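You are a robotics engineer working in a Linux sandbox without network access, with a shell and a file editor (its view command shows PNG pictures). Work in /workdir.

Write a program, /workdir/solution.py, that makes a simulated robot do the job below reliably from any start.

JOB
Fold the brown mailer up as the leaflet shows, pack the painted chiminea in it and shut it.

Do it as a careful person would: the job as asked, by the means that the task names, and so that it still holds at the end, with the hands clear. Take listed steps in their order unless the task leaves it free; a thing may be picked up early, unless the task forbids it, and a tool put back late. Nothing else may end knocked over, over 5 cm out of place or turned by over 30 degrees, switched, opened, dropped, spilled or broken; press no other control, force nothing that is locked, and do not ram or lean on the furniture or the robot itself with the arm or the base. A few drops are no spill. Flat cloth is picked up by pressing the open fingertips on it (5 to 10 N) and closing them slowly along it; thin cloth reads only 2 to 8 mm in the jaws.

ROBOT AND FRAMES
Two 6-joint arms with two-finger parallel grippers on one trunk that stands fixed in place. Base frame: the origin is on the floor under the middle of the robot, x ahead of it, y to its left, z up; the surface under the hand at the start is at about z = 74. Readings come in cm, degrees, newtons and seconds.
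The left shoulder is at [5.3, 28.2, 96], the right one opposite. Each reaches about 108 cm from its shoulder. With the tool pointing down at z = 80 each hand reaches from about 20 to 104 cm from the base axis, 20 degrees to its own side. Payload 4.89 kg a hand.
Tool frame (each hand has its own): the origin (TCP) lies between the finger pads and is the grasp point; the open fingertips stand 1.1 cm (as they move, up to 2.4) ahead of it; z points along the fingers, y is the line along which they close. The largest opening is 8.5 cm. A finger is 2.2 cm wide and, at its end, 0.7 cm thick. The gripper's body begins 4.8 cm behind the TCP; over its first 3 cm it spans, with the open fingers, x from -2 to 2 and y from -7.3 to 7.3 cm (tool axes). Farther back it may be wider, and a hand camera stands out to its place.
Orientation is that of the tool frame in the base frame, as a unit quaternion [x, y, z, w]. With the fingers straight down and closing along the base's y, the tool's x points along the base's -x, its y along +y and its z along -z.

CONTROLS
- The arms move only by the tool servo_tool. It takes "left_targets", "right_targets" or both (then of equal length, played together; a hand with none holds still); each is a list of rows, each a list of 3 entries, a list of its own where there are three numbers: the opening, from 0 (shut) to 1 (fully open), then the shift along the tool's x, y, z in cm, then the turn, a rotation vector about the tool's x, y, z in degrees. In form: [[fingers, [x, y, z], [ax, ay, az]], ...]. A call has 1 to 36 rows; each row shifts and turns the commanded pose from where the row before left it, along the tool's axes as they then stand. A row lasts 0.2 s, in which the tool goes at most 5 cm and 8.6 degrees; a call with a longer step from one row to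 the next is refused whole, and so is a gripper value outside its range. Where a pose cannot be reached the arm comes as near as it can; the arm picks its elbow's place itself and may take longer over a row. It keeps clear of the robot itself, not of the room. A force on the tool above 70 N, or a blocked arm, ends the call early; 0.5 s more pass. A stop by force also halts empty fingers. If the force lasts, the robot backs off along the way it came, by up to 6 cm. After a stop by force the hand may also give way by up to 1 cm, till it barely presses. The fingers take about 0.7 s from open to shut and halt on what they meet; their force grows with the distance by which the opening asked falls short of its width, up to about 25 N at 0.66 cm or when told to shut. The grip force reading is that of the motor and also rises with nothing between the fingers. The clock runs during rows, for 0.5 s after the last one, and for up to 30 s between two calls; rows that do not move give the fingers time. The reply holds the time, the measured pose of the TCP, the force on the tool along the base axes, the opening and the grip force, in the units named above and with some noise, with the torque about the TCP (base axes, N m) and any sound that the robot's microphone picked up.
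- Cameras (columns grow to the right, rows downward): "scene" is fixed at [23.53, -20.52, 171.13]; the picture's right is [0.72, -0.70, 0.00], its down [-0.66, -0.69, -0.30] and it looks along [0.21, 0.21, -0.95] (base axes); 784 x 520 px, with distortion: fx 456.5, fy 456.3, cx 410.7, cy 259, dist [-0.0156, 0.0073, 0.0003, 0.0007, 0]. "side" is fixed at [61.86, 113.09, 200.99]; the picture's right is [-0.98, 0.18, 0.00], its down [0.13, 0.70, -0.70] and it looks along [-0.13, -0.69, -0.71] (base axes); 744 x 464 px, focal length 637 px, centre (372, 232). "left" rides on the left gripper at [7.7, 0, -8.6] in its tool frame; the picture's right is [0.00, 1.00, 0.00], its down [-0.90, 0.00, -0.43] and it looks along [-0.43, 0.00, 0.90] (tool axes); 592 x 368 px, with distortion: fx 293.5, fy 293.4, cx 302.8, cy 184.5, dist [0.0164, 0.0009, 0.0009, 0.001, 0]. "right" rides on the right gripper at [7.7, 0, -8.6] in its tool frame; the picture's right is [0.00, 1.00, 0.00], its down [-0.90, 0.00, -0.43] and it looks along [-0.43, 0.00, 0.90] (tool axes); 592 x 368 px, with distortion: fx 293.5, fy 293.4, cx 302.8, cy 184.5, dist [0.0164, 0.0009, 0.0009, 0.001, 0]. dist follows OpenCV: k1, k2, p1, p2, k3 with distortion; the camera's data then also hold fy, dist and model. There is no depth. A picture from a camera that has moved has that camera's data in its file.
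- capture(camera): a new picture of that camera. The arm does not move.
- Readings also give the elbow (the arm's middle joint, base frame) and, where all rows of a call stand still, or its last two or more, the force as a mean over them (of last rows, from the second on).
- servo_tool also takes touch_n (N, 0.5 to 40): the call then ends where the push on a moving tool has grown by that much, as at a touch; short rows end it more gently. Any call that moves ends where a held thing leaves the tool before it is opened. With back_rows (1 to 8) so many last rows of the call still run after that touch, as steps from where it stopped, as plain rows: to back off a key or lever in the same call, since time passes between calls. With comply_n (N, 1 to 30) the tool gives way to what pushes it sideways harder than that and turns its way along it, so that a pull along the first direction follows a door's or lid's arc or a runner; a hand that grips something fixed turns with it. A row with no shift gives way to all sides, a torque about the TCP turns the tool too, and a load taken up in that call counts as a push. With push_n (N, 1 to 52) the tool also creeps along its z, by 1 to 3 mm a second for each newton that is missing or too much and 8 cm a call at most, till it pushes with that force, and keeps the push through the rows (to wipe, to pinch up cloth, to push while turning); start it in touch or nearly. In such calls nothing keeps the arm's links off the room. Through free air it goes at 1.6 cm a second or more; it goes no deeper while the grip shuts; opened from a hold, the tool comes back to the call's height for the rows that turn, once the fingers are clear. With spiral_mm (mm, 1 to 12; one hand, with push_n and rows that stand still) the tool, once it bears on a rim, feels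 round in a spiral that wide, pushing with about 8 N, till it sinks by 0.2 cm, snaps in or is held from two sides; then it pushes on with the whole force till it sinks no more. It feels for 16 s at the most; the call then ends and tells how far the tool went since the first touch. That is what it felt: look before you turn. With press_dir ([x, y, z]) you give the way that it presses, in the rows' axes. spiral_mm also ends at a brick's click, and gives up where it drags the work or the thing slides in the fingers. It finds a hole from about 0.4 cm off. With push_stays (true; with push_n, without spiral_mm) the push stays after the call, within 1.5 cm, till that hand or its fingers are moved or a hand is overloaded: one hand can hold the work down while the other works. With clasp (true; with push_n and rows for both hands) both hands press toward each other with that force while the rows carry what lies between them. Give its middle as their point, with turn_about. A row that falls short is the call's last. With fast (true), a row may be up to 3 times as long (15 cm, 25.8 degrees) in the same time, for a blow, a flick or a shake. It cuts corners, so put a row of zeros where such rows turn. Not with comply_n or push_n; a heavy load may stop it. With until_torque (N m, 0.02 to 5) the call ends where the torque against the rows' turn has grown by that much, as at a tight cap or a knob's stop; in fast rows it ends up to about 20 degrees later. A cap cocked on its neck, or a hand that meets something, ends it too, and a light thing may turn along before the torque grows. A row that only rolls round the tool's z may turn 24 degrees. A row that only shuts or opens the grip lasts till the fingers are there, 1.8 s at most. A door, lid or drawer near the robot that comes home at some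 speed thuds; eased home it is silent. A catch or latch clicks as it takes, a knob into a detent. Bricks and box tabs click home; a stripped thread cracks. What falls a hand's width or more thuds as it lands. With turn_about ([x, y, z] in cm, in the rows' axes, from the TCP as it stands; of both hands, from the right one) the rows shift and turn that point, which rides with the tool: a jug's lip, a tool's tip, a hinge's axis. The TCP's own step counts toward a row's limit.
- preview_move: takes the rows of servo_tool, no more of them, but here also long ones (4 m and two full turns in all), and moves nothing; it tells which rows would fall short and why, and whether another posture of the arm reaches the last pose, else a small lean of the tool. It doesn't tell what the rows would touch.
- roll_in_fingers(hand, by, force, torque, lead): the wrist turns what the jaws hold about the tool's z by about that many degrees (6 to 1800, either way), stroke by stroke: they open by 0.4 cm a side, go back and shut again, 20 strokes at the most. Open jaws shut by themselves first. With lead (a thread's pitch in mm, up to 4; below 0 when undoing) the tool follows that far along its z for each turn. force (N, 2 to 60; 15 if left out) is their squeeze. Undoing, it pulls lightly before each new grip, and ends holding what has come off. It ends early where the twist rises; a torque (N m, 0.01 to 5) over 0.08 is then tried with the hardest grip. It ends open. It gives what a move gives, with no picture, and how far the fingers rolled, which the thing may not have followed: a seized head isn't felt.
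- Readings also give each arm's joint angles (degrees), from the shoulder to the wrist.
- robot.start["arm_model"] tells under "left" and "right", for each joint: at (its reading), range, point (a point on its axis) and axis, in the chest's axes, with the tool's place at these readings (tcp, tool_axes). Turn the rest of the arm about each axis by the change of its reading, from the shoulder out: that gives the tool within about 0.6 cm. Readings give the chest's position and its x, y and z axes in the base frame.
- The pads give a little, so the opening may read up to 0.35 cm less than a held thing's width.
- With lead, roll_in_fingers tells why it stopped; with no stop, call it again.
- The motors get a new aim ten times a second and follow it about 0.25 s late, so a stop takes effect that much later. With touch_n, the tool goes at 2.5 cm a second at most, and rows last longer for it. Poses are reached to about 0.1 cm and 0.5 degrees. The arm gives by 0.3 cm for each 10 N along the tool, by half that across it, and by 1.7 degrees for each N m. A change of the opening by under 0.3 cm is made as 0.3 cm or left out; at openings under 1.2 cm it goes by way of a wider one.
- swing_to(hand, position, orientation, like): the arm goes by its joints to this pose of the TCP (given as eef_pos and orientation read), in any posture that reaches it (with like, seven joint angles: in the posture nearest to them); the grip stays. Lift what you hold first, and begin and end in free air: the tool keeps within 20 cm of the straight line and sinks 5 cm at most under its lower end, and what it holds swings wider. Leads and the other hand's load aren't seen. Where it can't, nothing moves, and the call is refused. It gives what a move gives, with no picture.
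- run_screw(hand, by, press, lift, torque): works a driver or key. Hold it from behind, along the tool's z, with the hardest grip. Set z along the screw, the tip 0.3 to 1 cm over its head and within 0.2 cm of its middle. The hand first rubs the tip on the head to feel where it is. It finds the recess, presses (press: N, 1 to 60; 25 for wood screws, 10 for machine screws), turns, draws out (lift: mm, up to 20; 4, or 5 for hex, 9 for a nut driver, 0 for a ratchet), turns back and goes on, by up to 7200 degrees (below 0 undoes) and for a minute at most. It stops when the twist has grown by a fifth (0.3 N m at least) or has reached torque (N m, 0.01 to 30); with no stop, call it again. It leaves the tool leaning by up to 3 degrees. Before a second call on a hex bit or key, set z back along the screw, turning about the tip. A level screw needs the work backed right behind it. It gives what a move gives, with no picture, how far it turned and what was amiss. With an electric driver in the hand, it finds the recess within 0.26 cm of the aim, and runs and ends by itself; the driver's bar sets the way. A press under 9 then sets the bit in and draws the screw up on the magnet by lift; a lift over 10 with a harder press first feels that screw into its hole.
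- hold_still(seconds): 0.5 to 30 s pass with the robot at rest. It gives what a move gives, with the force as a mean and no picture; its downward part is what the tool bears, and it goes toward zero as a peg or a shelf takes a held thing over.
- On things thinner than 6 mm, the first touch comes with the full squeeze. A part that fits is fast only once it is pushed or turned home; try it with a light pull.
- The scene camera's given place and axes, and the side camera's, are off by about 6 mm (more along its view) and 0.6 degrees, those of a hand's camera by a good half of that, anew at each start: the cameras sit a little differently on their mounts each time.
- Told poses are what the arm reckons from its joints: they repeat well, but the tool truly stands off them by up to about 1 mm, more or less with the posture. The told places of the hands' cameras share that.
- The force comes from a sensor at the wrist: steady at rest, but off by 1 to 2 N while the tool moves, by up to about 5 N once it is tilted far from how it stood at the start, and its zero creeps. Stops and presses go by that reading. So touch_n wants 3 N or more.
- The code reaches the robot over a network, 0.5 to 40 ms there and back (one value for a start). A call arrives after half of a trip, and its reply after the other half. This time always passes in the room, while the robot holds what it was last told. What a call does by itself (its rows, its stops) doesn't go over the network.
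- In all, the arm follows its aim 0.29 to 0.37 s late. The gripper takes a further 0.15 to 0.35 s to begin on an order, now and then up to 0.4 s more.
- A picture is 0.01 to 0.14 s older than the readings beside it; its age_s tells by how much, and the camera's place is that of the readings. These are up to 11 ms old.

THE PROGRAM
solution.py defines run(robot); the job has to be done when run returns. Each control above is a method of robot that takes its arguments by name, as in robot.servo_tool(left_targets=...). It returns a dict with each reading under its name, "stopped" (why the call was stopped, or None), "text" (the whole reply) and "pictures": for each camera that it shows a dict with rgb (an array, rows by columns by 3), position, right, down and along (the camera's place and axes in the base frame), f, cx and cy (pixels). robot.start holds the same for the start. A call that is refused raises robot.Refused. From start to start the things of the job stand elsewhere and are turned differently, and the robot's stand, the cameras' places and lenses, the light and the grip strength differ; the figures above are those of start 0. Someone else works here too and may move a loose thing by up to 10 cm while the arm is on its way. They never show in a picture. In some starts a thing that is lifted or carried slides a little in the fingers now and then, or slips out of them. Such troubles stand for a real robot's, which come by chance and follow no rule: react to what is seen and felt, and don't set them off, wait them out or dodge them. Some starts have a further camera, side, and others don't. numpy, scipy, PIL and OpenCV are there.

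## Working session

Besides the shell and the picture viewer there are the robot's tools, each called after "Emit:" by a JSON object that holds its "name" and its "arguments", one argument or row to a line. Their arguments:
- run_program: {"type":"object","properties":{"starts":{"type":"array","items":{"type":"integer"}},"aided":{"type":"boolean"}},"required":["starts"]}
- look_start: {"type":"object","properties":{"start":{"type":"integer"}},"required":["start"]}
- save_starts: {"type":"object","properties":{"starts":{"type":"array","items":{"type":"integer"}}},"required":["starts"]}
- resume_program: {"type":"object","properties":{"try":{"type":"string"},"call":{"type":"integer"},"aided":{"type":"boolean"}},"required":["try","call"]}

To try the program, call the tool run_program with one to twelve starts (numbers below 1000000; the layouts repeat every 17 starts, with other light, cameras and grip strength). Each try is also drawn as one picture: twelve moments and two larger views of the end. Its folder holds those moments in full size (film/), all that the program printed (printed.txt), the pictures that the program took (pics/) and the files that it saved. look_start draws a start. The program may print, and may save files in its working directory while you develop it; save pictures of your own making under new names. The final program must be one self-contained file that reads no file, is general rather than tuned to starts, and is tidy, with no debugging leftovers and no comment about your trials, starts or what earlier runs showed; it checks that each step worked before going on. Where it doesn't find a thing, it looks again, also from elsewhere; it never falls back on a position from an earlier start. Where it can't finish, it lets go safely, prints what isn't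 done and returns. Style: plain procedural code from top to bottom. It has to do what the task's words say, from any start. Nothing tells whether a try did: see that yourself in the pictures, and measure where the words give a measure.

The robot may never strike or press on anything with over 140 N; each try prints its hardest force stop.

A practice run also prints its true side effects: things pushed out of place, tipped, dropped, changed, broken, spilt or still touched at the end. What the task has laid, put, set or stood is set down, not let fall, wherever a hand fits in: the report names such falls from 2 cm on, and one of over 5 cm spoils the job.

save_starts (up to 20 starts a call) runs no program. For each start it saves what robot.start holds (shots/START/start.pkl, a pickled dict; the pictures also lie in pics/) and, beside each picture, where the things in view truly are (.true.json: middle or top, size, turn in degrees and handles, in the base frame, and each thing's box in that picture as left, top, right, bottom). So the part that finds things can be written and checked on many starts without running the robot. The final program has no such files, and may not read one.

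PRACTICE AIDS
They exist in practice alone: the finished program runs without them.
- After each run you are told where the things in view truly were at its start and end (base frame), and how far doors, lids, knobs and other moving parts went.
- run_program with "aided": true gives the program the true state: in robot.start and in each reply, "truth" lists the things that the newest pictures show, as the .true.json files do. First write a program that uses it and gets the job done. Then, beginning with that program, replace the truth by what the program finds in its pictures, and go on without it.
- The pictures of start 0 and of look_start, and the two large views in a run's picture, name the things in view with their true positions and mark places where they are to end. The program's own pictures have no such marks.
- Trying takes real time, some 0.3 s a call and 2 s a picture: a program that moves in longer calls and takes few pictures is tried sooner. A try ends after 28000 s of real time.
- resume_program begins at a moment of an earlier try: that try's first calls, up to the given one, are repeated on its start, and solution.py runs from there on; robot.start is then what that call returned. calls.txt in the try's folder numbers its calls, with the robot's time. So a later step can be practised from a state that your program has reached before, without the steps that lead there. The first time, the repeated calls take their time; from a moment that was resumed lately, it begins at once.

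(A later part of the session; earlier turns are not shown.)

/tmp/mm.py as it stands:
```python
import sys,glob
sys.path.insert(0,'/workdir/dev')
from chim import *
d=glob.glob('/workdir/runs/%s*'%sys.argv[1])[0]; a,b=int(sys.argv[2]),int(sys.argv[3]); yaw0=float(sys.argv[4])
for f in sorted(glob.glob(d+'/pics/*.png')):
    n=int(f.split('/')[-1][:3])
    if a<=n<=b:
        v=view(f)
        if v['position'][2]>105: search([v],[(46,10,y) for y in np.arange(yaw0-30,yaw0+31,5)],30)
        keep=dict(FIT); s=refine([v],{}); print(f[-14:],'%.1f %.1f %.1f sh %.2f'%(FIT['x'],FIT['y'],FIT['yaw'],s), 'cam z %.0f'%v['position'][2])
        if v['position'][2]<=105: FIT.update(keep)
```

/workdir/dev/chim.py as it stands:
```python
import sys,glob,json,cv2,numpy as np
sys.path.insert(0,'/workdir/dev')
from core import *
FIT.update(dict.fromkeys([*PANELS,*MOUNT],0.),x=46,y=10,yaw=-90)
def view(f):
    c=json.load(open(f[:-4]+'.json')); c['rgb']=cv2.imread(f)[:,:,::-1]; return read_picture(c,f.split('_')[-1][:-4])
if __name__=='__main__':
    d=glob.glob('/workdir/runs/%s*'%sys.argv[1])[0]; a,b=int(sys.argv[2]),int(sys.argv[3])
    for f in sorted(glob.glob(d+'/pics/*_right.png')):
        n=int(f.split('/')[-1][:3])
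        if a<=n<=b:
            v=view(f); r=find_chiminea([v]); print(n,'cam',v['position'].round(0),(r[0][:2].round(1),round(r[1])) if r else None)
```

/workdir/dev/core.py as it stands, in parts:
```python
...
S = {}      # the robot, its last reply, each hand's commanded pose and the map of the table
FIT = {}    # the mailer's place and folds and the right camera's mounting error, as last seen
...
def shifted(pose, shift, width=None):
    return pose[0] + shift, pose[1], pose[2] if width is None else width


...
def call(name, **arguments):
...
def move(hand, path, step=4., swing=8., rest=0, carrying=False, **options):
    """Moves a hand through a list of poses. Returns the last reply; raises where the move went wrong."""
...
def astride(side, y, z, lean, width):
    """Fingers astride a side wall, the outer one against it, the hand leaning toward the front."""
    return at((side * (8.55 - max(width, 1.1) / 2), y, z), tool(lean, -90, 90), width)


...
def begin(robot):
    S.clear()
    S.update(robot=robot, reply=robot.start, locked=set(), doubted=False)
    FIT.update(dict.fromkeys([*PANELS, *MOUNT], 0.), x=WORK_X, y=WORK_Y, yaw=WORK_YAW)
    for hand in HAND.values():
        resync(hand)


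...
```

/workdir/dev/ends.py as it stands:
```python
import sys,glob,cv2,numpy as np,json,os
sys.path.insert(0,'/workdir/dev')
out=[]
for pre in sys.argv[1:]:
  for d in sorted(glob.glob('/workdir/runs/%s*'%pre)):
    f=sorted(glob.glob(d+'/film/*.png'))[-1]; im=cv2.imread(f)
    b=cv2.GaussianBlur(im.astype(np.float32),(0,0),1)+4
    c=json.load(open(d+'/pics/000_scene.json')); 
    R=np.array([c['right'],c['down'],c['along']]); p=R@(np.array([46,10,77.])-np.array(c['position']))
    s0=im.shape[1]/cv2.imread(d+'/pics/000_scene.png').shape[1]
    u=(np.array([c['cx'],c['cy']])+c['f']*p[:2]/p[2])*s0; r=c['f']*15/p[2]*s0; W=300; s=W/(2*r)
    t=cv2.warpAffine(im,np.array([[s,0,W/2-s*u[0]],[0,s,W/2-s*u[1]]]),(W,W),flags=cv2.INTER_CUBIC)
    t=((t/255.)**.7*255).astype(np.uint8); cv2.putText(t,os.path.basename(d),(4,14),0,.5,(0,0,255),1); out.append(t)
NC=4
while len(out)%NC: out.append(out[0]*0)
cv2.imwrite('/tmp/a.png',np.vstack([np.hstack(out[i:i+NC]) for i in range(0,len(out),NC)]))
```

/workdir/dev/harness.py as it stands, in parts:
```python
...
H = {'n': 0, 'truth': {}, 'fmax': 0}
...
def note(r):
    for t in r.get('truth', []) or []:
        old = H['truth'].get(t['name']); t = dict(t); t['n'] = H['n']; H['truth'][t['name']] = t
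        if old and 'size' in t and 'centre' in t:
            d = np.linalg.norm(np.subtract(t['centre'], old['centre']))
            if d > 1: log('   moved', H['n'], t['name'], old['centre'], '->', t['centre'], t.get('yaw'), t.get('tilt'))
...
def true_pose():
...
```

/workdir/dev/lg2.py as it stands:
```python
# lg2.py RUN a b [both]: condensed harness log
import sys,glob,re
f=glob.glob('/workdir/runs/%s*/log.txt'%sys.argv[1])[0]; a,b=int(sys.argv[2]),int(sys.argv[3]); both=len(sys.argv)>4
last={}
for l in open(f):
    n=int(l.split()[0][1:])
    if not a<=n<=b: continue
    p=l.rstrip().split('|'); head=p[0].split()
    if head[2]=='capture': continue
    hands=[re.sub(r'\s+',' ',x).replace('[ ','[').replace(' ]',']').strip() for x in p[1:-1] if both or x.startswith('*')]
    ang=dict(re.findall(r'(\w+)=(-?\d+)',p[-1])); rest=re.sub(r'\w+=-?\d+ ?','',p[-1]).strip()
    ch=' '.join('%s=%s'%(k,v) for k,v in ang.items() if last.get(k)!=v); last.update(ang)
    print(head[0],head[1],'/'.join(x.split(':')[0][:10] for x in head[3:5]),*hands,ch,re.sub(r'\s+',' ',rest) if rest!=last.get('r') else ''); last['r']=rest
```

```bash
cd /workdir && cat > solution.py <<'EOT'
import sys; sys.path.insert(0,'/workdir/dev')
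import harness as h, core
from core import *
def run(robot):
    begin(robot); h.note(robot.start); h.H['n']=250
    core.call('capture', camera='right'); core.call('capture', camera='left')
    p,yaw=h.true_pose(); FIT.update(x=p[0],y=p[1],yaw=yaw)
    S['right']=S['right'][0],S['right'][1],2.6
    base=S['right']
    core.call('hold_still',seconds=.5)
    for w0,w in ((2.6,2.25),(2.25,1.9),(1.9,1.4),(1.4,.55)):
        pose=shifted(S['right'],astride(1,0,1.5,0,w)[0]-astride(1,0,1.5,0,w0)[0],w)
        try: r=move('right',[pose],4.,5.,4)
        except RuntimeError as e: print(e); print(S['reply']['text'][:900])
        core.call('capture', camera='left')
EOT
```

```text
(no output)
```

Emit:
{"name": "resume_program", "arguments": {
  "try": "088_start67",
  "call": 250,
  "aided": true
}}

```text
start 67: the program ran to its end; ended at 606 s after 11 calls; force stops 0; side effects: order box is still touched; order box right side is still touched; order box right inner is still touched; picture: runs/089_start67/film.png
truly, at the start (base frame, cm): brown mailer middle [30.9, 16.0, 74.1], turned -79.0 degrees; painted chiminea middle [38.6, -10.2, 75.3], turned -70.0 degrees; brown mailer inside top [31.3, 16.1, 74.3], turned -79.0 degrees; brown mailer left lid wing middle [44.3, 27.7, 74.1], turned to 0.0 degrees (shut 90.0, open 0.0); mailer leaflet middle [70.3, 26.6, 87.3], turned -94.0 degrees; brown mailer left back ear middle [36.4, 27.5, 74.1], turned to 0.0 degrees (shut 90.0, open 0.0); brown mailer tuck flap middle [52.9, 20.2, 74.1], turned to -0.0 degrees (shut 90.0, open 0.0); brown mailer right lid wing middle [47.6, 10.0, 74.1], turned to 0.0 degrees (shut 90.0, open 0.0); brown mailer lid middle [45.9, 18.8, 74.1], turned to -0.0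 degrees (shut 90.0, open 0.0); brown mailer right inner wall middle [33.9, -0.3, 74.1], turned to 0.0 degrees (shut 90.0, open 0.0); brown mailer right back ear middle [40.2, 7.4, 74.1], turned to 0.0 degrees (shut 90.0, open 0.0); brown mailer left inner wall middle [27.8, 32.3, 74.1], turned to -0.0 degrees (shut 90.0, open 0.0); brown mailer right wall top middle [33.4, 2.5, 74.1], turned to -0.0 degrees (shut 90.0, open 0.0); brown mailer left wall top middle [28.3, 29.6, 74.1], turned to -0.0 degrees (shut 90.0, open 0.0); brown mailer left outer wall middle [28.9, 26.7, 74.1], turned to -0.0 degrees (shut 90.0, open 0.0); brown mailer back wall middle [38.5, 17.5, 74.1], turned to -0.0 degrees (shut 90.0, open 0.0)
truly, at the end (base frame, cm): brown mailer middle [46.2, 10.0, 74.1], turned -90.0 degrees; painted chiminea middle [36.5, -16.8, 75.3], turned -70.0 degrees; brown mailer inside top [46.6, 10.0, 74.3], turned -90.0 degrees; brown mailer right inner wall middle [46.3, 2.4, 77.2], turned to 123.6 degrees (shut 90.0, open 0.0); brown mailer right outer wall middle [46.3, 1.7, 76.7], turned to 90.6 degrees (shut 90.0, open 0.0); brown mailer right wall top middle [46.3, 2.0, 79.5], turned to 53.5 degrees (shut 90.0, open 0.0); brown mailer right front ear middle [43.2, 2.0, 76.7], turned to 89.9 degrees (shut 90.0, open 0.0); brown mailer right back ear middle [49.4, 2.0, 76.7], turned to 89.9 degrees (shut 90.0, open 0.0); brown mailer front wall middle [41.0, 10.0, 76.7], turned to 87.0 degrees (shut 90.0, open 0.0); brown mailer left front ear middle [43.2, 17.8, 76.7], turned to 95.5 degrees (shut 90.0, open 0.0); brown mailer left back ear middle [49.3, 17.8, 76.7], turned to 94.6 degrees (shut 90.0, open 0.0); brown mailer back wall middle [51.6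, 10.0, 76.7], turned to 85.9 degrees (shut 90.0, open 0.0); brown mailer left outer wall middle [46.2, 20.9, 74.2], turned to 0.1 degrees (shut 90.0, open 0.0); brown mailer right lid wing middle [54.0, 1.0, 83.8], turned to -1.1 degrees (shut 90.0, open 0.0); brown mailer lid middle [53.9, 10.0, 83.7], turned to -21.8 degrees (shut 90.0, open 0.0); brown mailer left wall top middle [46.2, 23.8, 74.2], turned to -0.0 degrees (shut 90.0, open 0.0)
truly, parts that move: brown mailer left lid wing turns from 90 (shut) to 0 (open) degrees: 0 at the start, 0 to 0.2 on the way, 0.1 at the end; brown mailer left back ear turns from 90 (shut) to 0 (open) degrees: 0 at the start, -78.8 to 167.9 on the way, 94.6 at the end; brown mailer tuck flap turns from 90 (shut) to 0 (open) degrees: -0 at the start, -36.8 to 89.3 on the way, 4.8 at the end; brown mailer right lid wing turns from 90 (shut) to 0 (open) degrees: 0 at the start, -9.7 to 0.5 on the way, -1.1 at the end; brown mailer lid turns from 90 (shut) to 0 (open) degrees: -0 at the start, -45.9 to 8.6 on the way, -21.8 at the end; brown mailer right inner wall turns from 90 (shut) to 0 (open) degrees: 0 at the start, 0 to 139.2 on the way, 123.6 at the end; brown mailer right back ear turns from 90 (shut) to 0 (open) degrees: 0 at the start, -78.8 to 165.7 on the way, 89.9 at the end; brown mailer left inner wall turns from 90 (shut) to 0 (open) degrees: -0 at the start, -0 to -0 on the way, -0 at the end
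```

```bash
cd /workdir && cp old/core_087.py solution.py; python dev/lg2.py 089 250 270 both | cut -c1-220
```

```text
#253 t=598 <module>/_run_code l [-1.34 -1.3 0.67] F[-2.3 -1.1 20.2] w0.00 r [7.4 -0.21 1.65] F[-2.7 0.5 4.8] w2.55 F=87 B=85 L=-22 Lfe=96 Lbe=95 Rfe=90 Rbe=90 Ro=90 Rt=18 Ri=137 box [ 0. -0.] 0 t0
#254 t=600 run/<module> l [-1.34 -1.3 0.67] F[-1.9 -1.1 20.4] w0.00 *r [7.45 -0.24 1.53] F[-6.9 1. 1.2] w2.41 B=86 Ro=91 Rt=21 Ri=136 
#256 t=602 run/<module> l [-1.3 -1.31 0.68] F[-1.2 -1.4 20.4] w0.00 *r [7.62 -0.27 1.49] F[-7.5 1.3 0.7] w2.13 Ro=90 Rt=27 Ri=133 box [ 0.1 -0. ] 0 t0
#258 t=604 run/<module> l [-1.22 -1.31 0.65] F[0.7 -0.8 19.6] w0.00 *r [7.92 -0.21 1.47] F[-7.9 0.6 0.9] w1.68 Rt=37 Ri=130 box [ 0.2 -0. ] 0 t0
#260 t=606 run/<module> l [-1.22 -1.3 0.65] F[0.8 -0.7 19.6] w0.00 *r [8.21 -0.22 1.47] F[-4.5 0.8 0.8] w1.09 Ro=91 Rt=53 Ri=124 
```

```bash
cd /workdir && cat > solution.py <<'EOT'
import sys; sys.path.insert(0,'/workdir/dev')
import harness as h, core
from core import *
def run(robot):
    begin(robot); h.note(robot.start); h.H['n']=252
    open('start.txt','w').write(robot.start['text'][:1500])
    core.call('capture', camera='right'); core.call('capture', camera='left')
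    p,yaw=h.true_pose(); FIT.update(x=p[0],y=p[1],yaw=yaw)
    S['right']=S['right'][0],S['right'][1],1.9
    core.call('hold_still',seconds=.5); core.call('capture', camera='scene')
EOT
```

```text
(no output)
```

Emit:
{"name": "resume_program", "arguments": {
  "try": "088_start67",
  "call": 252,
  "aided": true
}}

```text
start 67: the program ran to its end; ended at 601 s after 4 calls; force stops 1, the hardest at 70 N; side effects: order box is still touched; order box right side is still touched; order box right inner is still touched; picture: runs/090_start67/film.png
truly, at the start (base frame, cm): brown mailer middle [30.9, 16.0, 74.1], turned -79.0 degrees; painted chiminea middle [38.6, -10.2, 75.3], turned -70.0 degrees; brown mailer inside top [31.3, 16.1, 74.3], turned -79.0 degrees; brown mailer left lid wing middle [44.3, 27.7, 74.1], turned to 0.0 degrees (shut 90.0, open 0.0); mailer leaflet middle [70.3, 26.6, 87.3], turned -94.0 degrees; brown mailer left back ear middle [36.4, 27.5, 74.1], turned to 0.0 degrees (shut 90.0, open 0.0); brown mailer tuck flap middle [52.9, 20.2, 74.1], turned to -0.0 degrees (shut 90.0, open 0.0); brown mailer right lid wing middle [47.6, 10.0, 74.1], turned to 0.0 degrees (shut 90.0, open 0.0); brown mailer lid middle [45.9, 18.8, 74.1], turned to -0.0 degrees (shut 90.0, open 0.0); brown mailer right inner wall middle [33.9, -0.3, 74.1], turned to 0.0 degrees (shut 90.0, open 0.0); brown mailer right back ear middle [40.2, 7.4, 74.1], turned to 0.0 degrees (shut 90.0, open 0.0); brown mailer left inner wall middle [27.8, 32.3, 74.1], turned to -0.0 degrees (shut 90.0, open 0.0); brown mailer right wall top middle [33.4, 2.5, 74.1], turned to -0.0 degrees (shut 90.0, open 0.0); brown mailer left wall top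 middle [28.3, 29.6, 74.1], turned to -0.0 degrees (shut 90.0, open 0.0); brown mailer left outer wall middle [28.9, 26.7, 74.1], turned to -0.0 degrees (shut 90.0, open 0.0); brown mailer back wall middle [38.5, 17.5, 74.1], turned to -0.0 degrees (shut 90.0, open 0.0)
truly, at the end (base frame, cm): brown mailer middle [46.2, 10.1, 74.1], turned -90.0 degrees; painted chiminea middle [36.5, -16.8, 75.3], turned -70.0 degrees; brown mailer inside top [46.6, 10.1, 74.3], turned -90.0 degrees; brown mailer right inner wall middle [46.3, 3.0, 77.5], turned to 134.2 degrees (shut 90.0, open 0.0); brown mailer right outer wall middle [46.3, 1.8, 76.7], turned to 90.5 degrees (shut 90.0, open 0.0); brown mailer right wall top middle [46.3, 2.0, 79.6], turned to 24.6 degrees (shut 90.0, open 0.0); brown mailer right front ear middle [43.2, 2.1, 76.7], turned to 90.0 degrees (shut 90.0, open 0.0); brown mailer front wall middle [40.9, 10.1, 76.7], turned to 86.8 degrees (shut 90.0, open 0.0); brown mailer left front ear middle [43.1, 17.9, 76.7], turned to 95.5 degrees (shut 90.0, open 0.0); brown mailer left back ear middle [49.3, 17.9, 76.7], turned to 94.6 degrees (shut 90.0, open 0.0); brown mailer back wall middle [51.6, 10.1, 76.7], turned to 85.6 degrees (shut 90.0, open 0.0); brown mailer left outer wall middle [46.2, 21.0, 74.2], turned to 0.7 degrees (shut 90.0, open 0.0); brown mailer lid middle [54.0, 10.1, 83.7], turned to -21.9 degrees (shut 90.0, open 0.0); brown mailer left wall top middle [46.1, 23.9, 74.2], turned to -0.0 degrees (shut 90.0, open 0.0); brown mailer left lid wing middle [54.0, 19.2, 83.8], turned to 0.1 degrees (shut 90.0, open 0.0); brown mailer left inner wall middle [46.1, 26.7, 74.3], turned to -0.0 degrees (shut 90.0, open 0.0)
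truly, parts that move: brown mailer left lid wing turns from 90 (shut) to 0 (open) degrees: 0 at the start, 0 to 0.1 on the way, 0.1 at the end; brown mailer left back ear turns from 90 (shut) to 0 (open) degrees: 0 at the start, 0 to 94.7 on the way, 94.6 at the end; brown mailer tuck flap turns from 90 (shut) to 0 (open) degrees: -0 at the start, -0 to -0 on the way, -0 at the end; brown mailer right lid wing turns from 90 (shut) to 0 (open) degrees: 0 at the start, 0 to 0 on the way, 0 at the end; brown mailer lid turns from 90 (shut) to 0 (open) degrees: -0 at the start, -21.9 to -0 on the way, -21.9 at the end; brown mailer right inner wall turns from 90 (shut) to 0 (open) degrees: 0 at the start, 0 to 137.7 on the way, 134.2 at the end; brown mailer right back ear turns from 90 (shut) to 0 (open) degrees: 0 at the start, 0 to 0 on the way, 0 at the end; brown mailer left inner wall turns from 90 (shut) to 0 (open) degrees: -0 at the start, -0 to -0 on the way, -0 at the end
```

```bash
cd /workdir && cp old/core_087.py solution.py; cut -c1-200 runs/090*/start.txt | grep -v "joint\|chest\|truth" | head -20; python dev/lg2.py 090 250 270 both | cut -c1-220
```

```text
time_s: 600.1
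left_eef_pos: [44.89, 12.56, 76.89]
left_orientation: [0.688, 0.692, -0.153, 0.156]
left_contact_force: [1.0, 2.2, 2.2]
left_mean force: [-2.74, 2.99, 26.32]
left_ft_torque: [-0.08, 0.14, -0.05]
left_grip_width: 0.0
left_grasp_force: 14.9
left_elbow: [23.11, 38.81, 134.8]
right_eef_pos: [46.01, 2.59, 77.93]
right_orientation: [-0.003, 1.0, 0.006, 0.002]
right_contact_force: [0.8, -1.6, 1.7]
right_mean force: [1.33, 7.89, 0.56]
right_ft_torque: [-0.14, 0.16, 0.0]
right_grip_width: 2.21
right_grasp_force: 6.5
right_elbow: [24.18, -28.41, 131.89]
stops so far: 1, the hardest at 70 N
stopped in row 3 (left hand): the force on the tool passed its limit at 70 N (the readings are from after the stop); the commanded pose is now the measured one
#255 t=601 <module>/_run_code l [-1.51 -1.3 0.73] F[-2. 1.1 1.5] w0.00 r [7.34 -0.16 1.54] F[0.6 0.6 1.2] w2.21 F=87 B=86 L=-22 Lfe=96 Lbe=95 Rfe=90 Ro=90 Rt=25 Ri=134 box [-0.1 0. ] 0 t0
```

```bash
cd /workdir && cmp solution.py dev/core.py && echo same; grep -n "open(\|import \|/workdir\|truth" solution.py
```

```text
same
7:import cv2
8:import numpy as np
9:from scipy.spatial.transform import Rotation
```

Emit:
{"name": "run_program", "arguments": {
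  "starts": [170001,170007,170010,170012,170015,170016]
}}

```text
start 170001: the program ran to its end; ended at 1040 s after 434 calls; force stops 0; side effects: none; picture: runs/091_start170001/film.png
truly, at the start (base frame, cm): brown mailer middle [33.5, 13.4, 74.1], turned -108.0 degrees; painted chiminea middle [49.2, -11.1, 75.3], turned -53.0 degrees; brown mailer inside top [33.9, 13.3, 74.3], turned -108.0 degrees; mailer leaflet middle [71.1, 16.5, 87.3], turned -93.0 degrees; brown mailer tuck flap middle [54.8, 6.5, 74.1], turned to -0.0 degrees (shut 90.0, open 0.0); brown mailer right lid wing middle [45.3, 0.1, 74.1], turned to 0.0 degrees (shut 90.0, open 0.0); brown mailer lid middle [48.0, 8.7, 74.1], turned to -0.0 degrees (shut 90.0, open 0.0); brown mailer left lid wing middle [50.8, 17.2, 74.1], turned to 0.0 degrees (shut 90.0, open 0.0); brown mailer left back ear middle [43.8, 20.8, 74.1], turned to 0.0 degrees (shut 90.0, open 0.0); brown mailer left inner wall middle [38.6, 29.2, 74.1], turned to -0.0 degrees (shut 90.0, open 0.0); brown mailer right back ear middle [37.5, 1.3, 74.1], turned to 0.0 degrees (shut 90.0, open 0.0); brown mailer left wall top middle [37.7, 26.5, 74.1], turned to -0.0 degrees (shut 90.0, open 0.0); brown mailer back wall middle [40.8, 11.0, 74.1], turned to -0.0 degrees (shut 90.0, open 0.0); brown mailer left outer wall middle [36.8, 23.8, 74.1], turned to -0.0 degrees (shut 90.0, open 0.0); brown mailer right outer wall middle [30.1, 3.0, 74.1], turned to -0.0 degrees (shut 90.0, open 0.0); brown mailer right wall top middle [29.2, 0.3, 74.1], turned to -0.0 degrees (shut 90.0, open 0.0)
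truly, at the end (base frame, cm): brown mailer middle [46.6, 10.1, 74.1], turned -88.0 degrees; painted chiminea middle [45.2, 9.9, 75.6], turned 5.0 degrees; brown mailer inside top [47.0, 10.1, 74.3], turned -88.0 degrees; brown mailer right wall top middle [46.9, 2.1, 79.3], turned to 86.8 degrees (shut 90.0, open 0.0); brown mailer right front ear middle [43.9, 2.0, 76.6], turned to 89.4 degrees (shut 90.0, open 0.0); brown mailer right outer wall middle [46.9, 1.8, 76.7], turned to 89.4 degrees (shut 90.0, open 0.0); brown mailer right inner wall middle [46.9, 2.5, 76.8], turned to 92.4 degrees (shut 90.0, open 0.0); brown mailer right lid wing middle [46.9, 3.1, 77.2], turned to 95.0 degrees (shut 90.0, open 0.0); brown mailer right back ear middle [49.8, 2.2, 76.5], turned to 89.4 degrees (shut 90.0, open 0.0); brown mailer left wall top middle [46.4, 18.1, 79.2], turned to 91.0 degrees (shut 90.0, open 0.0); cap block middle [30.0, -43.0, 75.5], turned -90.0 degrees; brown mailer left outer wall middle [46.3, 18.5, 76.7], turned to 89.4 degrees (shut 90.0, open 0.0); brown mailer left front ear middle [43.4, 18.0, 76.6], turned to 89.4 degrees (shut 90.0, open 0.0); brown mailer left inner wall middle [46.4, 17.8, 76.8], turned to 88.2 degrees (shut 90.0, open 0.0); brown mailer lid middle [46.7, 10.1, 79.0], turned to 91.5 degrees (shut 90.0, open 0.0); brown mailer left lid wing middle [46.4, 17.2, 77.2], turned to 93.1 degrees (shut 90.0, open 0.0)
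truly, parts that move: brown mailer tuck flap turns from 90 (shut) to 0 (open) degrees: -0 at the start, -37.2 to 110.4 on the way, 87.9 at the end; brown mailer right lid wing turns from 90 (shut) to 0 (open) degrees: 0 at the start, -10.2 to 168.5 on the way, 95 at the end; brown mailer lid turns from 90 (shut) to 0 (open) degrees: -0 at the start, -45.9 to 91.5 on the way, 91.5 at the end; brown mailer left lid wing turns from 90 (shut) to 0 (open) degrees: 0 at the start, 0 to 165.1 on the way, 93.1 at the end; brown mailer left back ear turns from 90 (shut) to 0 (open) degrees: 0 at the start, -78.8 to 163.3 on the way, 89.4 at the end; brown mailer left inner wall turns from 90 (shut) to 0 (open) degrees: -0 at the start, -0 to 137.6 on the way, 88.2 at the end; brown mailer right back ear turns from 90 (shut) to 0 (open) degrees: 0 at the start, -78.8 to 167.3 on the way, 89.4 at the end; brown mailer left wall top turns from 90 (shut) to 0 (open) degrees: -0 at the start, -0 to 93.3 on the way, 91 at the end
While trying to fold the front wall: the mailer no longer seems to lie where it was seen
The mailer is folded, packed and shut.

start 170007: the program ran to its end; ended at 989 s after 420 calls; force stops 1, the hardest at 70 N; side effects: none; picture: runs/091_start170007/film.png
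truly, at the start (base frame, cm): brown mailer middle [39.3, 5.3, 74.1], turned -108.0 degrees; painted chiminea middle [50.2, -14.9, 75.3], turned -27.0 degrees; brown mailer inside top [39.6, 5.2, 74.3], turned -108.0 degrees; brown mailer right lid wing middle [51.1, -7.9, 74.1], turned to 0.0 degrees (shut 90.0, open 0.0); mailer leaflet middle [74.1, 21.5, 87.3], turned -74.0 degrees; brown mailer left back ear middle [49.6, 12.8, 74.1], turned to 0.0 degrees (shut 90.0, open 0.0); brown mailer left inner wall middle [44.3, 21.1, 74.1], turned to -0.0 degrees (shut 90.0, open 0.0); brown mailer left wall top middle [43.4, 18.5, 74.1], turned to -0.0 degrees (shut 90.0, open 0.0); brown mailer left outer wall middle [42.6, 15.7, 74.1], turned to -0.0 degrees (shut 90.0, open 0.0); brown mailer left lid wing middle [56.6, 9.3, 74.1], turned to 0.0 degrees (shut 90.0, open 0.0); drive roller middle [53.1, -49.5, 76.2], turned 179.0 degrees; brown mailer right back ear middle [43.4, -6.7, 74.1], turned to 0.0 degrees (shut 90.0, open 0.0); idle roller middle [46.1, -48.5, 76.2], turned -179.0 degrees; roller rest middle [49.5, -48.5, 74.6], turned -90.0 degrees; brown mailer back wall middle [46.6, 3.0, 74.1], turned to -0.0 degrees (shut 90.0, open 0.0); brown mailer tuck flap middle [60.6, -1.5, 74.1], turned to -0.0 degrees (shut 90.0, open 0.0)
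truly, at the end (base frame, cm): brown mailer middle [46.2, 10.0, 74.1], turned -89.0 degrees; painted chiminea middle [44.9, 9.9, 75.6], turned 4.0 degrees; brown mailer inside top [46.6, 10.0, 74.3], turned -89.0 degrees; brown mailer right wall top middle [46.4, 2.0, 79.3], turned to 89.9 degrees (shut 90.0, open 0.0); brown mailer right outer wall middle [46.4, 1.6, 76.7], turned to 89.4 degrees (shut 90.0, open 0.0); brown mailer right front ear middle [43.4, 1.9, 76.6], turned to 89.4 degrees (shut 90.0, open 0.0); brown mailer right inner wall middle [46.4, 2.4, 76.8], turned to 89.3 degrees (shut 90.0, open 0.0); brown mailer right lid wing middle [46.4, 2.9, 77.2], turned to 94.4 degrees (shut 90.0, open 0.0); brown mailer right back ear middle [49.2, 2.0, 76.5], turned to 89.4 degrees (shut 90.0, open 0.0); cap block middle [35.0, -43.0, 75.5], turned -90.0 degrees; brown mailer left wall top middle [46.1, 18.0, 79.2], turned to 91.3 degrees (shut 90.0, open 0.0); brown mailer left outer wall middle [46.1, 18.3, 76.7], turned to 89.4 degrees (shut 90.0, open 0.0); brown mailer left front ear middle [43.1, 18.0, 76.6], turned to 89.4 degrees (shut 90.0, open 0.0); brown mailer left inner wall middle [46.1, 17.6, 76.8], turned to 87.9 degrees (shut 90.0, open 0.0); brown mailer lid middle [46.3, 10.0, 79.0], turned to 91.5 degrees (shut 90.0, open 0.0); brown mailer left lid wing middle [46.2, 17.1, 77.2], turned to 92.6 degrees (shut 90.0, open 0.0)
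truly, parts that move: brown mailer right lid wing turns from 90 (shut) to 0 (open) degrees: 0 at the start, -10.9 to 167.2 on the way, 94.4 at the end; brown mailer left back ear turns from 90 (shut) to 0 (open) degrees: 0 at the start, -78.8 to 162.8 on the way, 89.4 at the end; brown mailer left inner wall turns from 90 (shut) to 0 (open) degrees: -0 at the start, -0 to 139.6 on the way, 87.9 at the end; brown mailer left wall top turns from 90 (shut) to 0 (open) degrees: -0 at the start, -0.2 to 94 on the way, 91.3 at the end; brown mailer left outer wall turns from 90 (shut) to 0 (open) degrees: -0 at the start, -0 to 90.6 on the way, 89.4 at the end; brown mailer left lid wing turns from 90 (shut) to 0 (open) degrees: 0 at the start, 0 to 164.2 on the way, 92.6 at the end; brown mailer right back ear turns from 90 (shut) to 0 (open) degrees: 0 at the start, -78.8 to 165.8 on the way, 89.4 at the end; brown mailer back wall turns from 90 (shut) to 0 (open) degrees: -0 at the start, -0.1 to 162.6 on the way, 90.9 at the end
While pressing the left wall home: the left hand was stopped: stopped in row 3 (right hand): the force on the tool passed its limit at 70 N (the readings are from after the stop); the commanded pose is now the measured one
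The mailer is folded, packed and shut.

start 170010: the program ran to its end; ended at 1000 s after 436 calls; force stops 0; side effects: none; picture: runs/091_start170010/film.png
truly, at the start (base frame, cm): brown mailer middle [35.9, 14.7, 74.1], turned -66.0 degrees; painted chiminea middle [47.3, -5.3, 75.3], turned -75.0 degrees; brown mailer inside top [36.2, 14.8, 74.3], turned -66.0 degrees; brown mailer left lid wing middle [46.3, 29.1, 74.1], turned to 0.0 degrees (shut 90.0, open 0.0); brown mailer left back ear middle [38.7, 27.1, 74.1], turned to 0.0 degrees (shut 90.0, open 0.0); mailer leaflet middle [69.2, 4.7, 87.3], turned -103.0 degrees; brown mailer tuck flap middle [56.4, 23.6, 74.1], turned to -0.0 degrees (shut 90.0, open 0.0); brown mailer lid middle [49.8, 20.8, 74.1], turned to -0.0 degrees (shut 90.0, open 0.0); brown mailer left inner wall middle [29.2, 29.9, 74.1], turned to -0.0 degrees (shut 90.0, open 0.0); brown mailer left wall top middle [30.4, 27.3, 74.1], turned to -0.0 degrees (shut 90.0, open 0.0); brown mailer left outer wall middle [31.5, 24.7, 74.1], turned to -0.0 degrees (shut 90.0, open 0.0); brown mailer right inner wall middle [42.5, -0.5, 74.1], turned to 0.0 degrees (shut 90.0, open 0.0); brown mailer back wall middle [42.9, 17.8, 74.1], turned to -0.0 degrees (shut 90.0, open 0.0); brown mailer right wall top middle [41.4, 2.0, 74.1], turned to -0.0 degrees (shut 90.0, open 0.0); brown mailer right outer wall middle [40.2, 4.7, 74.1], turned to -0.0 degrees (shut 90.0, open 0.0); brown mailer right back ear middle [46.9, 8.3, 74.1], turned to 0.0 degrees (shut 90.0, open 0.0)
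truly, at the end (base frame, cm): brown mailer middle [46.7, 9.9, 74.1], turned -94.0 degrees; painted chiminea middle [45.3, 10.0, 75.6], turned 0.0 degrees; brown mailer inside top [47.1, 9.8, 74.3], turned -94.0 degrees; brown mailer right wall top middle [46.2, 1.9, 79.3], turned to 88.8 degrees (shut 90.0, open 0.0); brown mailer right outer wall middle [46.2, 1.5, 76.7], turned to 89.4 degrees (shut 90.0, open 0.0); brown mailer right front ear middle [43.3, 2.1, 76.6], turned to 89.4 degrees (shut 90.0, open 0.0); brown mailer right inner wall middle [46.2, 2.2, 76.8], turned to 90.3 degrees (shut 90.0, open 0.0); brown mailer right lid wing middle [46.3, 2.8, 77.2], turned to 94.8 degrees (shut 90.0, open 0.0); brown mailer right back ear middle [49.1, 1.7, 76.5], turned to 89.4 degrees (shut 90.0, open 0.0); brown mailer left wall top middle [47.2, 17.9, 79.2], turned to 90.8 degrees (shut 90.0, open 0.0); cap block middle [30.0, -43.0, 75.5], turned -90.0 degrees; brown mailer left front ear middle [44.3, 18.0, 76.6], turned to 89.4 degrees (shut 90.0, open 0.0); brown mailer left outer wall middle [47.2, 18.2, 76.7], turned to 89.4 degrees (shut 90.0, open 0.0); brown mailer left inner wall middle [47.2, 17.5, 76.8], turned to 88.4 degrees (shut 90.0, open 0.0); brown mailer lid middle [46.8, 9.9, 79.0], turned to 91.5 degrees (shut 90.0, open 0.0); brown mailer left lid wing middle [47.2, 16.9, 77.2], turned to 93.4 degrees (shut 90.0, open 0.0)
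truly, parts that move: brown mailer left lid wing turns from 90 (shut) to 0 (open) degrees: 0 at the start, 0 to 165.7 on the way, 93.4 at the end; brown mailer left back ear turns from 90 (shut) to 0 (open) degrees: 0 at the start, -78.6 to 164.4 on the way, 89.4 at the end; brown mailer tuck flap turns from 90 (shut) to 0 (open) degrees: -0 at the start, -36.4 to 114.2 on the way, 88 at the end; brown mailer lid turns from 90 (shut) to 0 (open) degrees: -0 at the start, -45.2 to 91.5 on the way, 91.5 at the end; brown mailer left inner wall turns from 90 (shut) to 0 (open) degrees: -0 at the start, -0 to 140.3 on the way, 88.4 at the end; brown mailer left wall top turns from 90 (shut) to 0 (open) degrees: -0 at the start, -0.4 to 93.1 on the way, 90.8 at the end; brown mailer left outer wall turns from 90 (shut) to 0 (open) degrees: -0 at the start, -0 to 90.6 on the way, 89.4 at the end; brown mailer right inner wall turns from 90 (shut) to 0 (open) degrees: 0 at the start, 0 to 139.9 on the way, 90.3 at the end
The mailer is folded, packed and shut.

start 170012: the program ran to its end; ended at 960 s after 404 calls; force stops 0; side effects: none; picture: runs/091_start170012/film.png
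truly, at the start (base frame, cm): brown mailer middle [50.0, 1.9, 74.1], turned -38.0 degrees; painted chiminea middle [70.1, -6.1, 75.3], turned 8.0 degrees; brown mailer inside top [50.2, 2.2, 74.3], turned -38.0 degrees; brown mailer tuck flap middle [63.9, 19.5, 74.1], turned to -0.0 degrees (shut 90.0, open 0.0); brown mailer left lid wing middle [52.4, 19.5, 74.1], turned to 0.0 degrees (shut 90.0, open 0.0); brown mailer lid middle [59.4, 13.8, 74.1], turned to -0.0 degrees (shut 90.0, open 0.0); mailer leaflet middle [89.2, 29.9, 87.3], turned -90.0 degrees; cap block middle [45.0, -33.0, 75.5], turned -90.0 degrees; brown mailer left back ear middle [46.6, 14.1, 74.1], turned to 0.0 degrees (shut 90.0, open 0.0); idle roller middle [56.1, -38.5, 76.2], turned -179.0 degrees; brown mailer right front ear middle [53.3, -10.4, 74.1], turned to -0.0 degrees (shut 90.0, open 0.0); brown mailer right lid wing middle [66.6, 8.3, 74.1], turned to 0.0 degrees (shut 90.0, open 0.0); spacer block middle [45.0, -39.0, 75.8], turned -90.0 degrees; brown mailer back wall middle [54.8, 7.9, 74.1], turned to -0.0 degrees (shut 90.0, open 0.0); drive roller middle [63.1, -39.5, 76.2], turned 179.0 degrees; roller rest middle [59.5, -38.5, 74.6], turned -90.0 degrees
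truly, at the end (base frame, cm): brown mailer middle [46.8, 10.3, 74.1], turned -90.0 degrees; painted chiminea middle [45.9, 10.2, 75.6], turned 0.0 degrees; brown mailer inside top [47.2, 10.3, 74.3], turned -90.0 degrees; cap block middle [45.0, -33.0, 75.5], turned -90.0 degrees; brown mailer right wall top middle [46.7, 2.2, 79.3], turned to 90.0 degrees (shut 90.0, open 0.0); spacer block middle [45.0, -39.0, 75.8], turned -90.0 degrees; brown mailer right outer wall middle [46.7, 1.9, 76.7], turned to 89.4 degrees (shut 90.0, open 0.0); brown mailer right front ear middle [43.8, 2.3, 76.6], turned to 89.4 degrees (shut 90.0, open 0.0); brown mailer right inner wall middle [46.7, 2.6, 76.8], turned to 89.2 degrees (shut 90.0, open 0.0); brown mailer right lid wing middle [46.8, 3.2, 77.3], turned to 92.9 degrees (shut 90.0, open 0.0); brown mailer right back ear middle [49.6, 2.2, 76.5], turned to 89.4 degrees (shut 90.0, open 0.0); idle roller middle [56.1, -38.5, 76.2], turned -179.0 degrees; brown mailer left wall top middle [46.9, 18.3, 79.2], turned to 91.0 degrees (shut 90.0, open 0.0); bearing block middle [45.0, -45.0, 75.5], turned -90.0 degrees; roller rest middle [59.5, -38.5, 74.6], turned -90.0 degrees; brown mailer left outer wall middle [46.9, 18.6, 76.7], turned to 89.4 degrees (shut 90.0, open 0.0)
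truly, parts that move: brown mailer tuck flap turns from 90 (shut) to 0 (open) degrees: -0 at the start, -37.3 to 113.5 on the way, 89.1 at the end; brown mailer left lid wing turns from 90 (shut) to 0 (open) degrees: 0 at the start, 0 to 167.2 on the way, 94.3 at the end; brown mailer lid turns from 90 (shut) to 0 (open) degrees: -0 at the start, -44.6 to 90.4 on the way, 90.4 at the end; brown mailer left back ear turns from 90 (shut) to 0 (open) degrees: 0 at the start, -78.8 to 170.1 on the way, 89.4 at the end; brown mailer right front ear turns from 90 (shut) to 0 (open) degrees: -0 at the start, -75.8 to 166.3 on the way, 89.4 at the end; brown mailer right lid wing turns from 90 (shut) to 0 (open) degrees: 0 at the start, -9.3 to 164.9 on the way, 92.9 at the end; brown mailer back wall turns from 90 (shut) to 0 (open) degrees: -0 at the start, -0.2 to 162.9 on the way, 90.9 at the end; brown mailer right inner wall turns from 90 (shut) to 0 (open) degrees: 0 at the start, 0 to 138.6 on the way, 89.2 at the end
The mailer is folded, packed and shut.

start 170015: the program ran to its end; ended at 968 s after 406 calls; force stops 0; side effects: none; picture: runs/091_start170015/film.png
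truly, at the start (base frame, cm): brown mailer middle [41.5, 6.8, 74.1], turned -158.0 degrees; painted chiminea middle [54.7, -22.8, 75.3], turned -36.0 degrees; brown mailer inside top [41.7, 6.4, 74.3], turned -158.0 degrees; brown mailer left inner wall middle [56.9, 12.9, 74.1], turned to -0.0 degrees (shut 90.0, open 0.0); brown mailer left wall top middle [54.3, 11.9, 74.1], turned to -0.0 degrees (shut 90.0, open 0.0); brown mailer tuck flap middle [49.8, -14.1, 74.1], turned to -0.0 degrees (shut 90.0, open 0.0); brown mailer left outer wall middle [51.6, 10.8, 74.1], turned to -0.0 degrees (shut 90.0, open 0.0); brown mailer left front ear middle [48.2, 17.6, 74.1], turned to -0.0 degrees (shut 90.0, open 0.0); mailer leaflet middle [77.1, 0.2, 87.3], turned -91.0 degrees; brown mailer lid middle [47.2, -7.4, 74.1], turned to -0.0 degrees (shut 90.0, open 0.0); brown mailer left back ear middle [53.8, 3.5, 74.1], turned to 0.0 degrees (shut 90.0, open 0.0); brown mailer right lid wing middle [38.8, -10.8, 74.1], turned to 0.0 degrees (shut 90.0, open 0.0); brown mailer left lid wing middle [55.6, -4.1, 74.1], turned to 0.0 degrees (shut 90.0, open 0.0); brown mailer front wall middle [38.7, 13.9, 74.1], turned to 0.0 degrees (shut 90.0, open 0.0); brown mailer back wall middle [44.4, -0.4, 74.1], turned to -0.0 degrees (shut 90.0, open 0.0); brown mailer right back ear middle [34.8, -4.1, 74.1], turned to 0.0 degrees (shut 90.0, open 0.0)
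truly, at the end (base frame, cm): brown mailer middle [46.8, 10.0, 74.1], turned -87.0 degrees; painted chiminea middle [45.8, 9.9, 75.6], turned 5.0 degrees; brown mailer inside top [47.2, 10.1, 74.3], turned -87.0 degrees; brown mailer right wall top middle [47.2, 2.0, 79.3], turned to 88.1 degrees (shut 90.0, open 0.0); brown mailer right outer wall middle [47.2, 1.7, 76.7], turned to 89.4 degrees (shut 90.0, open 0.0); brown mailer right inner wall middle [47.2, 2.4, 76.8], turned to 91.1 degrees (shut 90.0, open 0.0); brown mailer right lid wing middle [47.2, 3.0, 77.2], turned to 93.6 degrees (shut 90.0, open 0.0); brown mailer right back ear middle [50.1, 2.2, 76.5], turned to 89.4 degrees (shut 90.0, open 0.0); brown mailer left wall top middle [46.5, 18.1, 79.2], turned to 91.8 degrees (shut 90.0, open 0.0); brown mailer left outer wall middle [46.5, 18.4, 76.7], turned to 89.4 degrees (shut 90.0, open 0.0); brown mailer left front ear middle [43.5, 17.9, 76.6], turned to 89.4 degrees (shut 90.0, open 0.0); brown mailer lid middle [46.9, 10.0, 79.0], turned to 91.5 degrees (shut 90.0, open 0.0); brown mailer left inner wall middle [46.5, 17.7, 76.8], turned to 87.4 degrees (shut 90.0, open 0.0); brown mailer left lid wing middle [46.6, 17.2, 77.2], turned to 92.8 degrees (shut 90.0, open 0.0); brown mailer left back ear middle [49.4, 18.2, 76.5], turned to 89.4 degrees (shut 90.0, open 0.0); brown mailer front wall middle [41.7, 9.8, 76.7], turned to 89.5 degrees (shut 90.0, open 0.0)
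truly, parts that move: brown mailer left inner wall turns from 90 (shut) to 0 (open) degrees: -0 at the start, -0 to 138.8 on the way, 87.4 at the end; brown mailer left wall top turns from 90 (shut) to 0 (open) degrees: -0 at the start, -0 to 94.4 on the way, 91.8 at the end; brown mailer tuck flap turns from 90 (shut) to 0 (open) degrees: -0 at the start, -36.7 to 109.5 on the way, 87.9 at the end; brown mailer left outer wall turns from 90 (shut) to 0 (open) degrees: -0 at the start, -0 to 90.6 on the way, 89.4 at the end; brown mailer left front ear turns from 90 (shut) to 0 (open) degrees: -0 at the start, -75.3 to 166.8 on the way, 89.4 at the end; brown mailer lid turns from 90 (shut) to 0 (open) degrees: -0 at the start, -45.3 to 91.5 on the way, 91.5 at the end; brown mailer left back ear turns from 90 (shut) to 0 (open) degrees: 0 at the start, -78.8 to 168.2 on the way, 89.4 at the end; brown mailer right lid wing turns from 90 (shut) to 0 (open) degrees: 0 at the start, -10.9 to 165.8 on the way, 93.6 at the end
The mailer is folded, packed and shut.

start 170016: the program ran to its end; ended at 1031 s after 437 calls; force stops 0; side effects: none; picture: runs/091_start170016/film.png
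truly, at the start (base frame, cm): brown mailer middle [30.9, 16.0, 74.1], turned -79.0 degrees; painted chiminea middle [38.6, -10.2, 75.3], turned -70.0 degrees; brown mailer inside top [31.3, 16.1, 74.3], turned -79.0 degrees; mailer leaflet middle [70.3, 26.6, 87.3], turned -94.0 degrees; brown mailer left lid wing middle [44.3, 27.7, 74.1], turned to 0.0 degrees (shut 90.0, open 0.0); brown mailer right lid wing middle [47.6, 10.0, 74.1], turned to 0.0 degrees (shut 90.0, open 0.0); brown mailer right inner wall middle [33.9, -0.3, 74.1], turned to 0.0 degrees (shut 90.0, open 0.0); brown mailer right back ear middle [40.2, 7.4, 74.1], turned to 0.0 degrees (shut 90.0, open 0.0); brown mailer tuck flap middle [52.9, 20.2, 74.1], turned to -0.0 degrees (shut 90.0, open 0.0); brown mailer right wall top middle [33.4, 2.5, 74.1], turned to -0.0 degrees (shut 90.0, open 0.0); brown mailer left back ear middle [36.4, 27.5, 74.1], turned to 0.0 degrees (shut 90.0, open 0.0); brown mailer right outer wall middle [32.9, 5.3, 74.1], turned to -0.0 degrees (shut 90.0, open 0.0); brown mailer lid middle [45.9, 18.8, 74.1], turned to -0.0 degrees (shut 90.0, open 0.0); drive roller middle [48.1, -44.5, 76.2], turned 179.0 degrees
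truly, at the end (base frame, cm): brown mailer middle [46.4, 10.1, 74.1], turned -92.0 degrees; painted chiminea middle [45.1, 10.2, 75.6], turned -2.0 degrees; brown mailer inside top [46.8, 10.1, 74.3], turned -92.0 degrees; brown mailer right wall top middle [46.1, 2.1, 79.2], turned to 91.6 degrees (shut 90.0, open 0.0); brown mailer right outer wall middle [46.0, 1.8, 76.7], turned to 89.4 degrees (shut 90.0, open 0.0); brown mailer right front ear middle [43.1, 2.3, 76.6], turned to 89.4 degrees (shut 90.0, open 0.0); cap block middle [30.0, -38.0, 75.5], turned -90.0 degrees; brown mailer right inner wall middle [46.1, 2.5, 76.8], turned to 87.6 degrees (shut 90.0, open 0.0); brown mailer right lid wing middle [46.2, 3.1, 77.2], turned to 93.5 degrees (shut 90.0, open 0.0); brown mailer right back ear middle [48.9, 2.0, 76.5], turned to 89.4 degrees (shut 90.0, open 0.0); idle roller middle [41.1, -43.5, 76.2], turned -179.0 degrees; drive roller middle [48.1, -44.5, 76.2], turned 179.0 degrees; roller rest middle [44.5, -43.5, 74.6], turned -90.0 degrees; brown mailer left wall top middle [46.7, 18.2, 79.2], turned to 92.5 degrees (shut 90.0, open 0.0); spacer block middle [30.0, -44.0, 75.8], turned -90.0 degrees; brown mailer left front ear middle [43.8, 18.3, 76.6], turned to 89.4 degrees (shut 90.0, open 0.0)
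truly, parts that move: brown mailer left lid wing turns from 90 (shut) to 0 (open) degrees: 0 at the start, 0 to 167.4 on the way, 94.6 at the end; brown mailer right lid wing turns from 90 (shut) to 0 (open) degrees: 0 at the start, -9.3 to 166.4 on the way, 93.5 at the end; brown mailer right inner wall turns from 90 (shut) to 0 (open) degrees: 0 at the start, 0 to 138.5 on the way, 87.6 at the end; brown mailer right back ear turns from 90 (shut) to 0 (open) degrees: 0 at the start, -78.8 to 164.8 on the way, 89.4 at the end; brown mailer tuck flap turns from 90 (shut) to 0 (open) degrees: -0 at the start, -37.1 to 109.8 on the way, 87.9 at the end; brown mailer right wall top turns from 90 (shut) to 0 (open) degrees: -0 at the start, -0.1 to 93.9 on the way, 91.6 at the end; brown mailer left back ear turns from 90 (shut) to 0 (open) degrees: 0 at the start, -78.8 to 165.8 on the way, 89.4 at the end; brown mailer right outer wall turns from 90 (shut) to 0 (open) degrees: -0 at the start, -0.2 to 90.6 on the way, 89.4 at the end
While trying to fold the front wall: the mailer no longer seems to lie where it was seen
The mailer is folded, packed and shut.
```

```bash
cd /workdir; python dev/ends.py 088 091; cmp solution.py old/core_087.py && echo "solution.py is the tested file"; for r in "088_start67 -79" "091_start170001 -108" "091_start170016 -79"; do set -- $r; n=$(ls runs/$1/pics | grep _left.png | sed -n 2p | cut -c1-3); n=$((10#$n)); echo $1; python /tmp/mm.py $1 $((n-8)) $((n+9)) $2; done
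```

```text
solution.py is the tested file
088_start67
/036_right.png 31.2 15.9 -79.1 sh 0.95 cam z 113
/039_right.png 30.4 16.0 -79.2 sh 0.90 cam z 113
s/043_left.png 30.4 16.0 -79.2 sh 0.00 cam z 88
/048_right.png 31.2 15.8 -79.1 sh 0.95 cam z 113
/051_right.png 30.4 16.0 -79.2 sh 0.90 cam z 113
091_start170001
/036_right.png 33.2 13.5 -108.1 sh 0.91 cam z 113
/039_right.png 33.5 13.5 -108.3 sh 0.93 cam z 113
s/043_left.png 32.8 10.9 -108.4 sh 0.65 cam z 88
/048_right.png 33.2 13.5 -108.1 sh 0.90 cam z 112
/051_right.png 33.6 13.5 -108.3 sh 0.92 cam z 113
091_start170016
/035_right.png 30.7 15.6 -79.6 sh 0.89 cam z 113
/038_right.png 30.8 16.1 -79.6 sh 0.77 cam z 113
s/042_left.png 30.4 16.3 -81.2 sh 0.28 cam z 88
/047_right.png 30.6 15.6 -79.5 sh 0.92 cam z 113
/050_right.png 30.8 16.1 -79.6 sh 0.77 cam z 113
```

View /tmp/a.png

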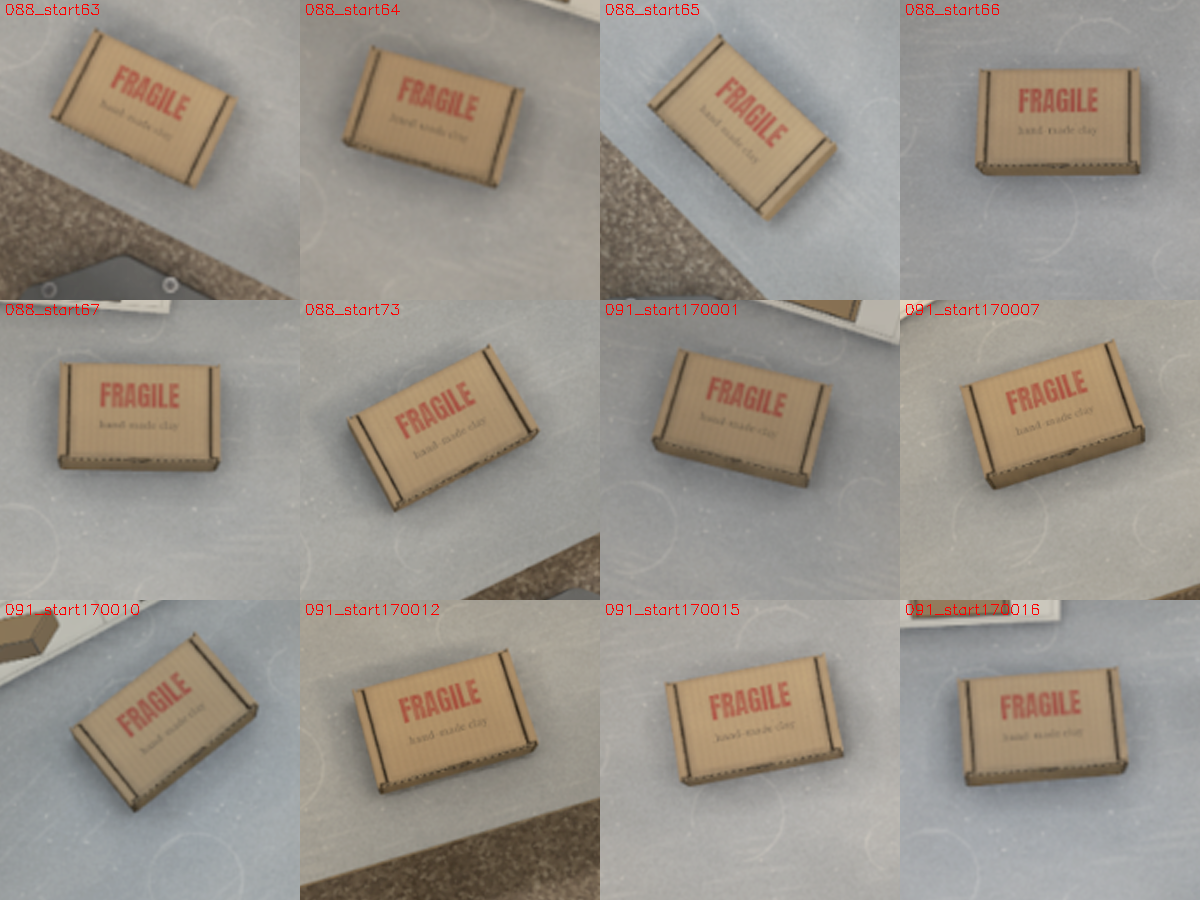

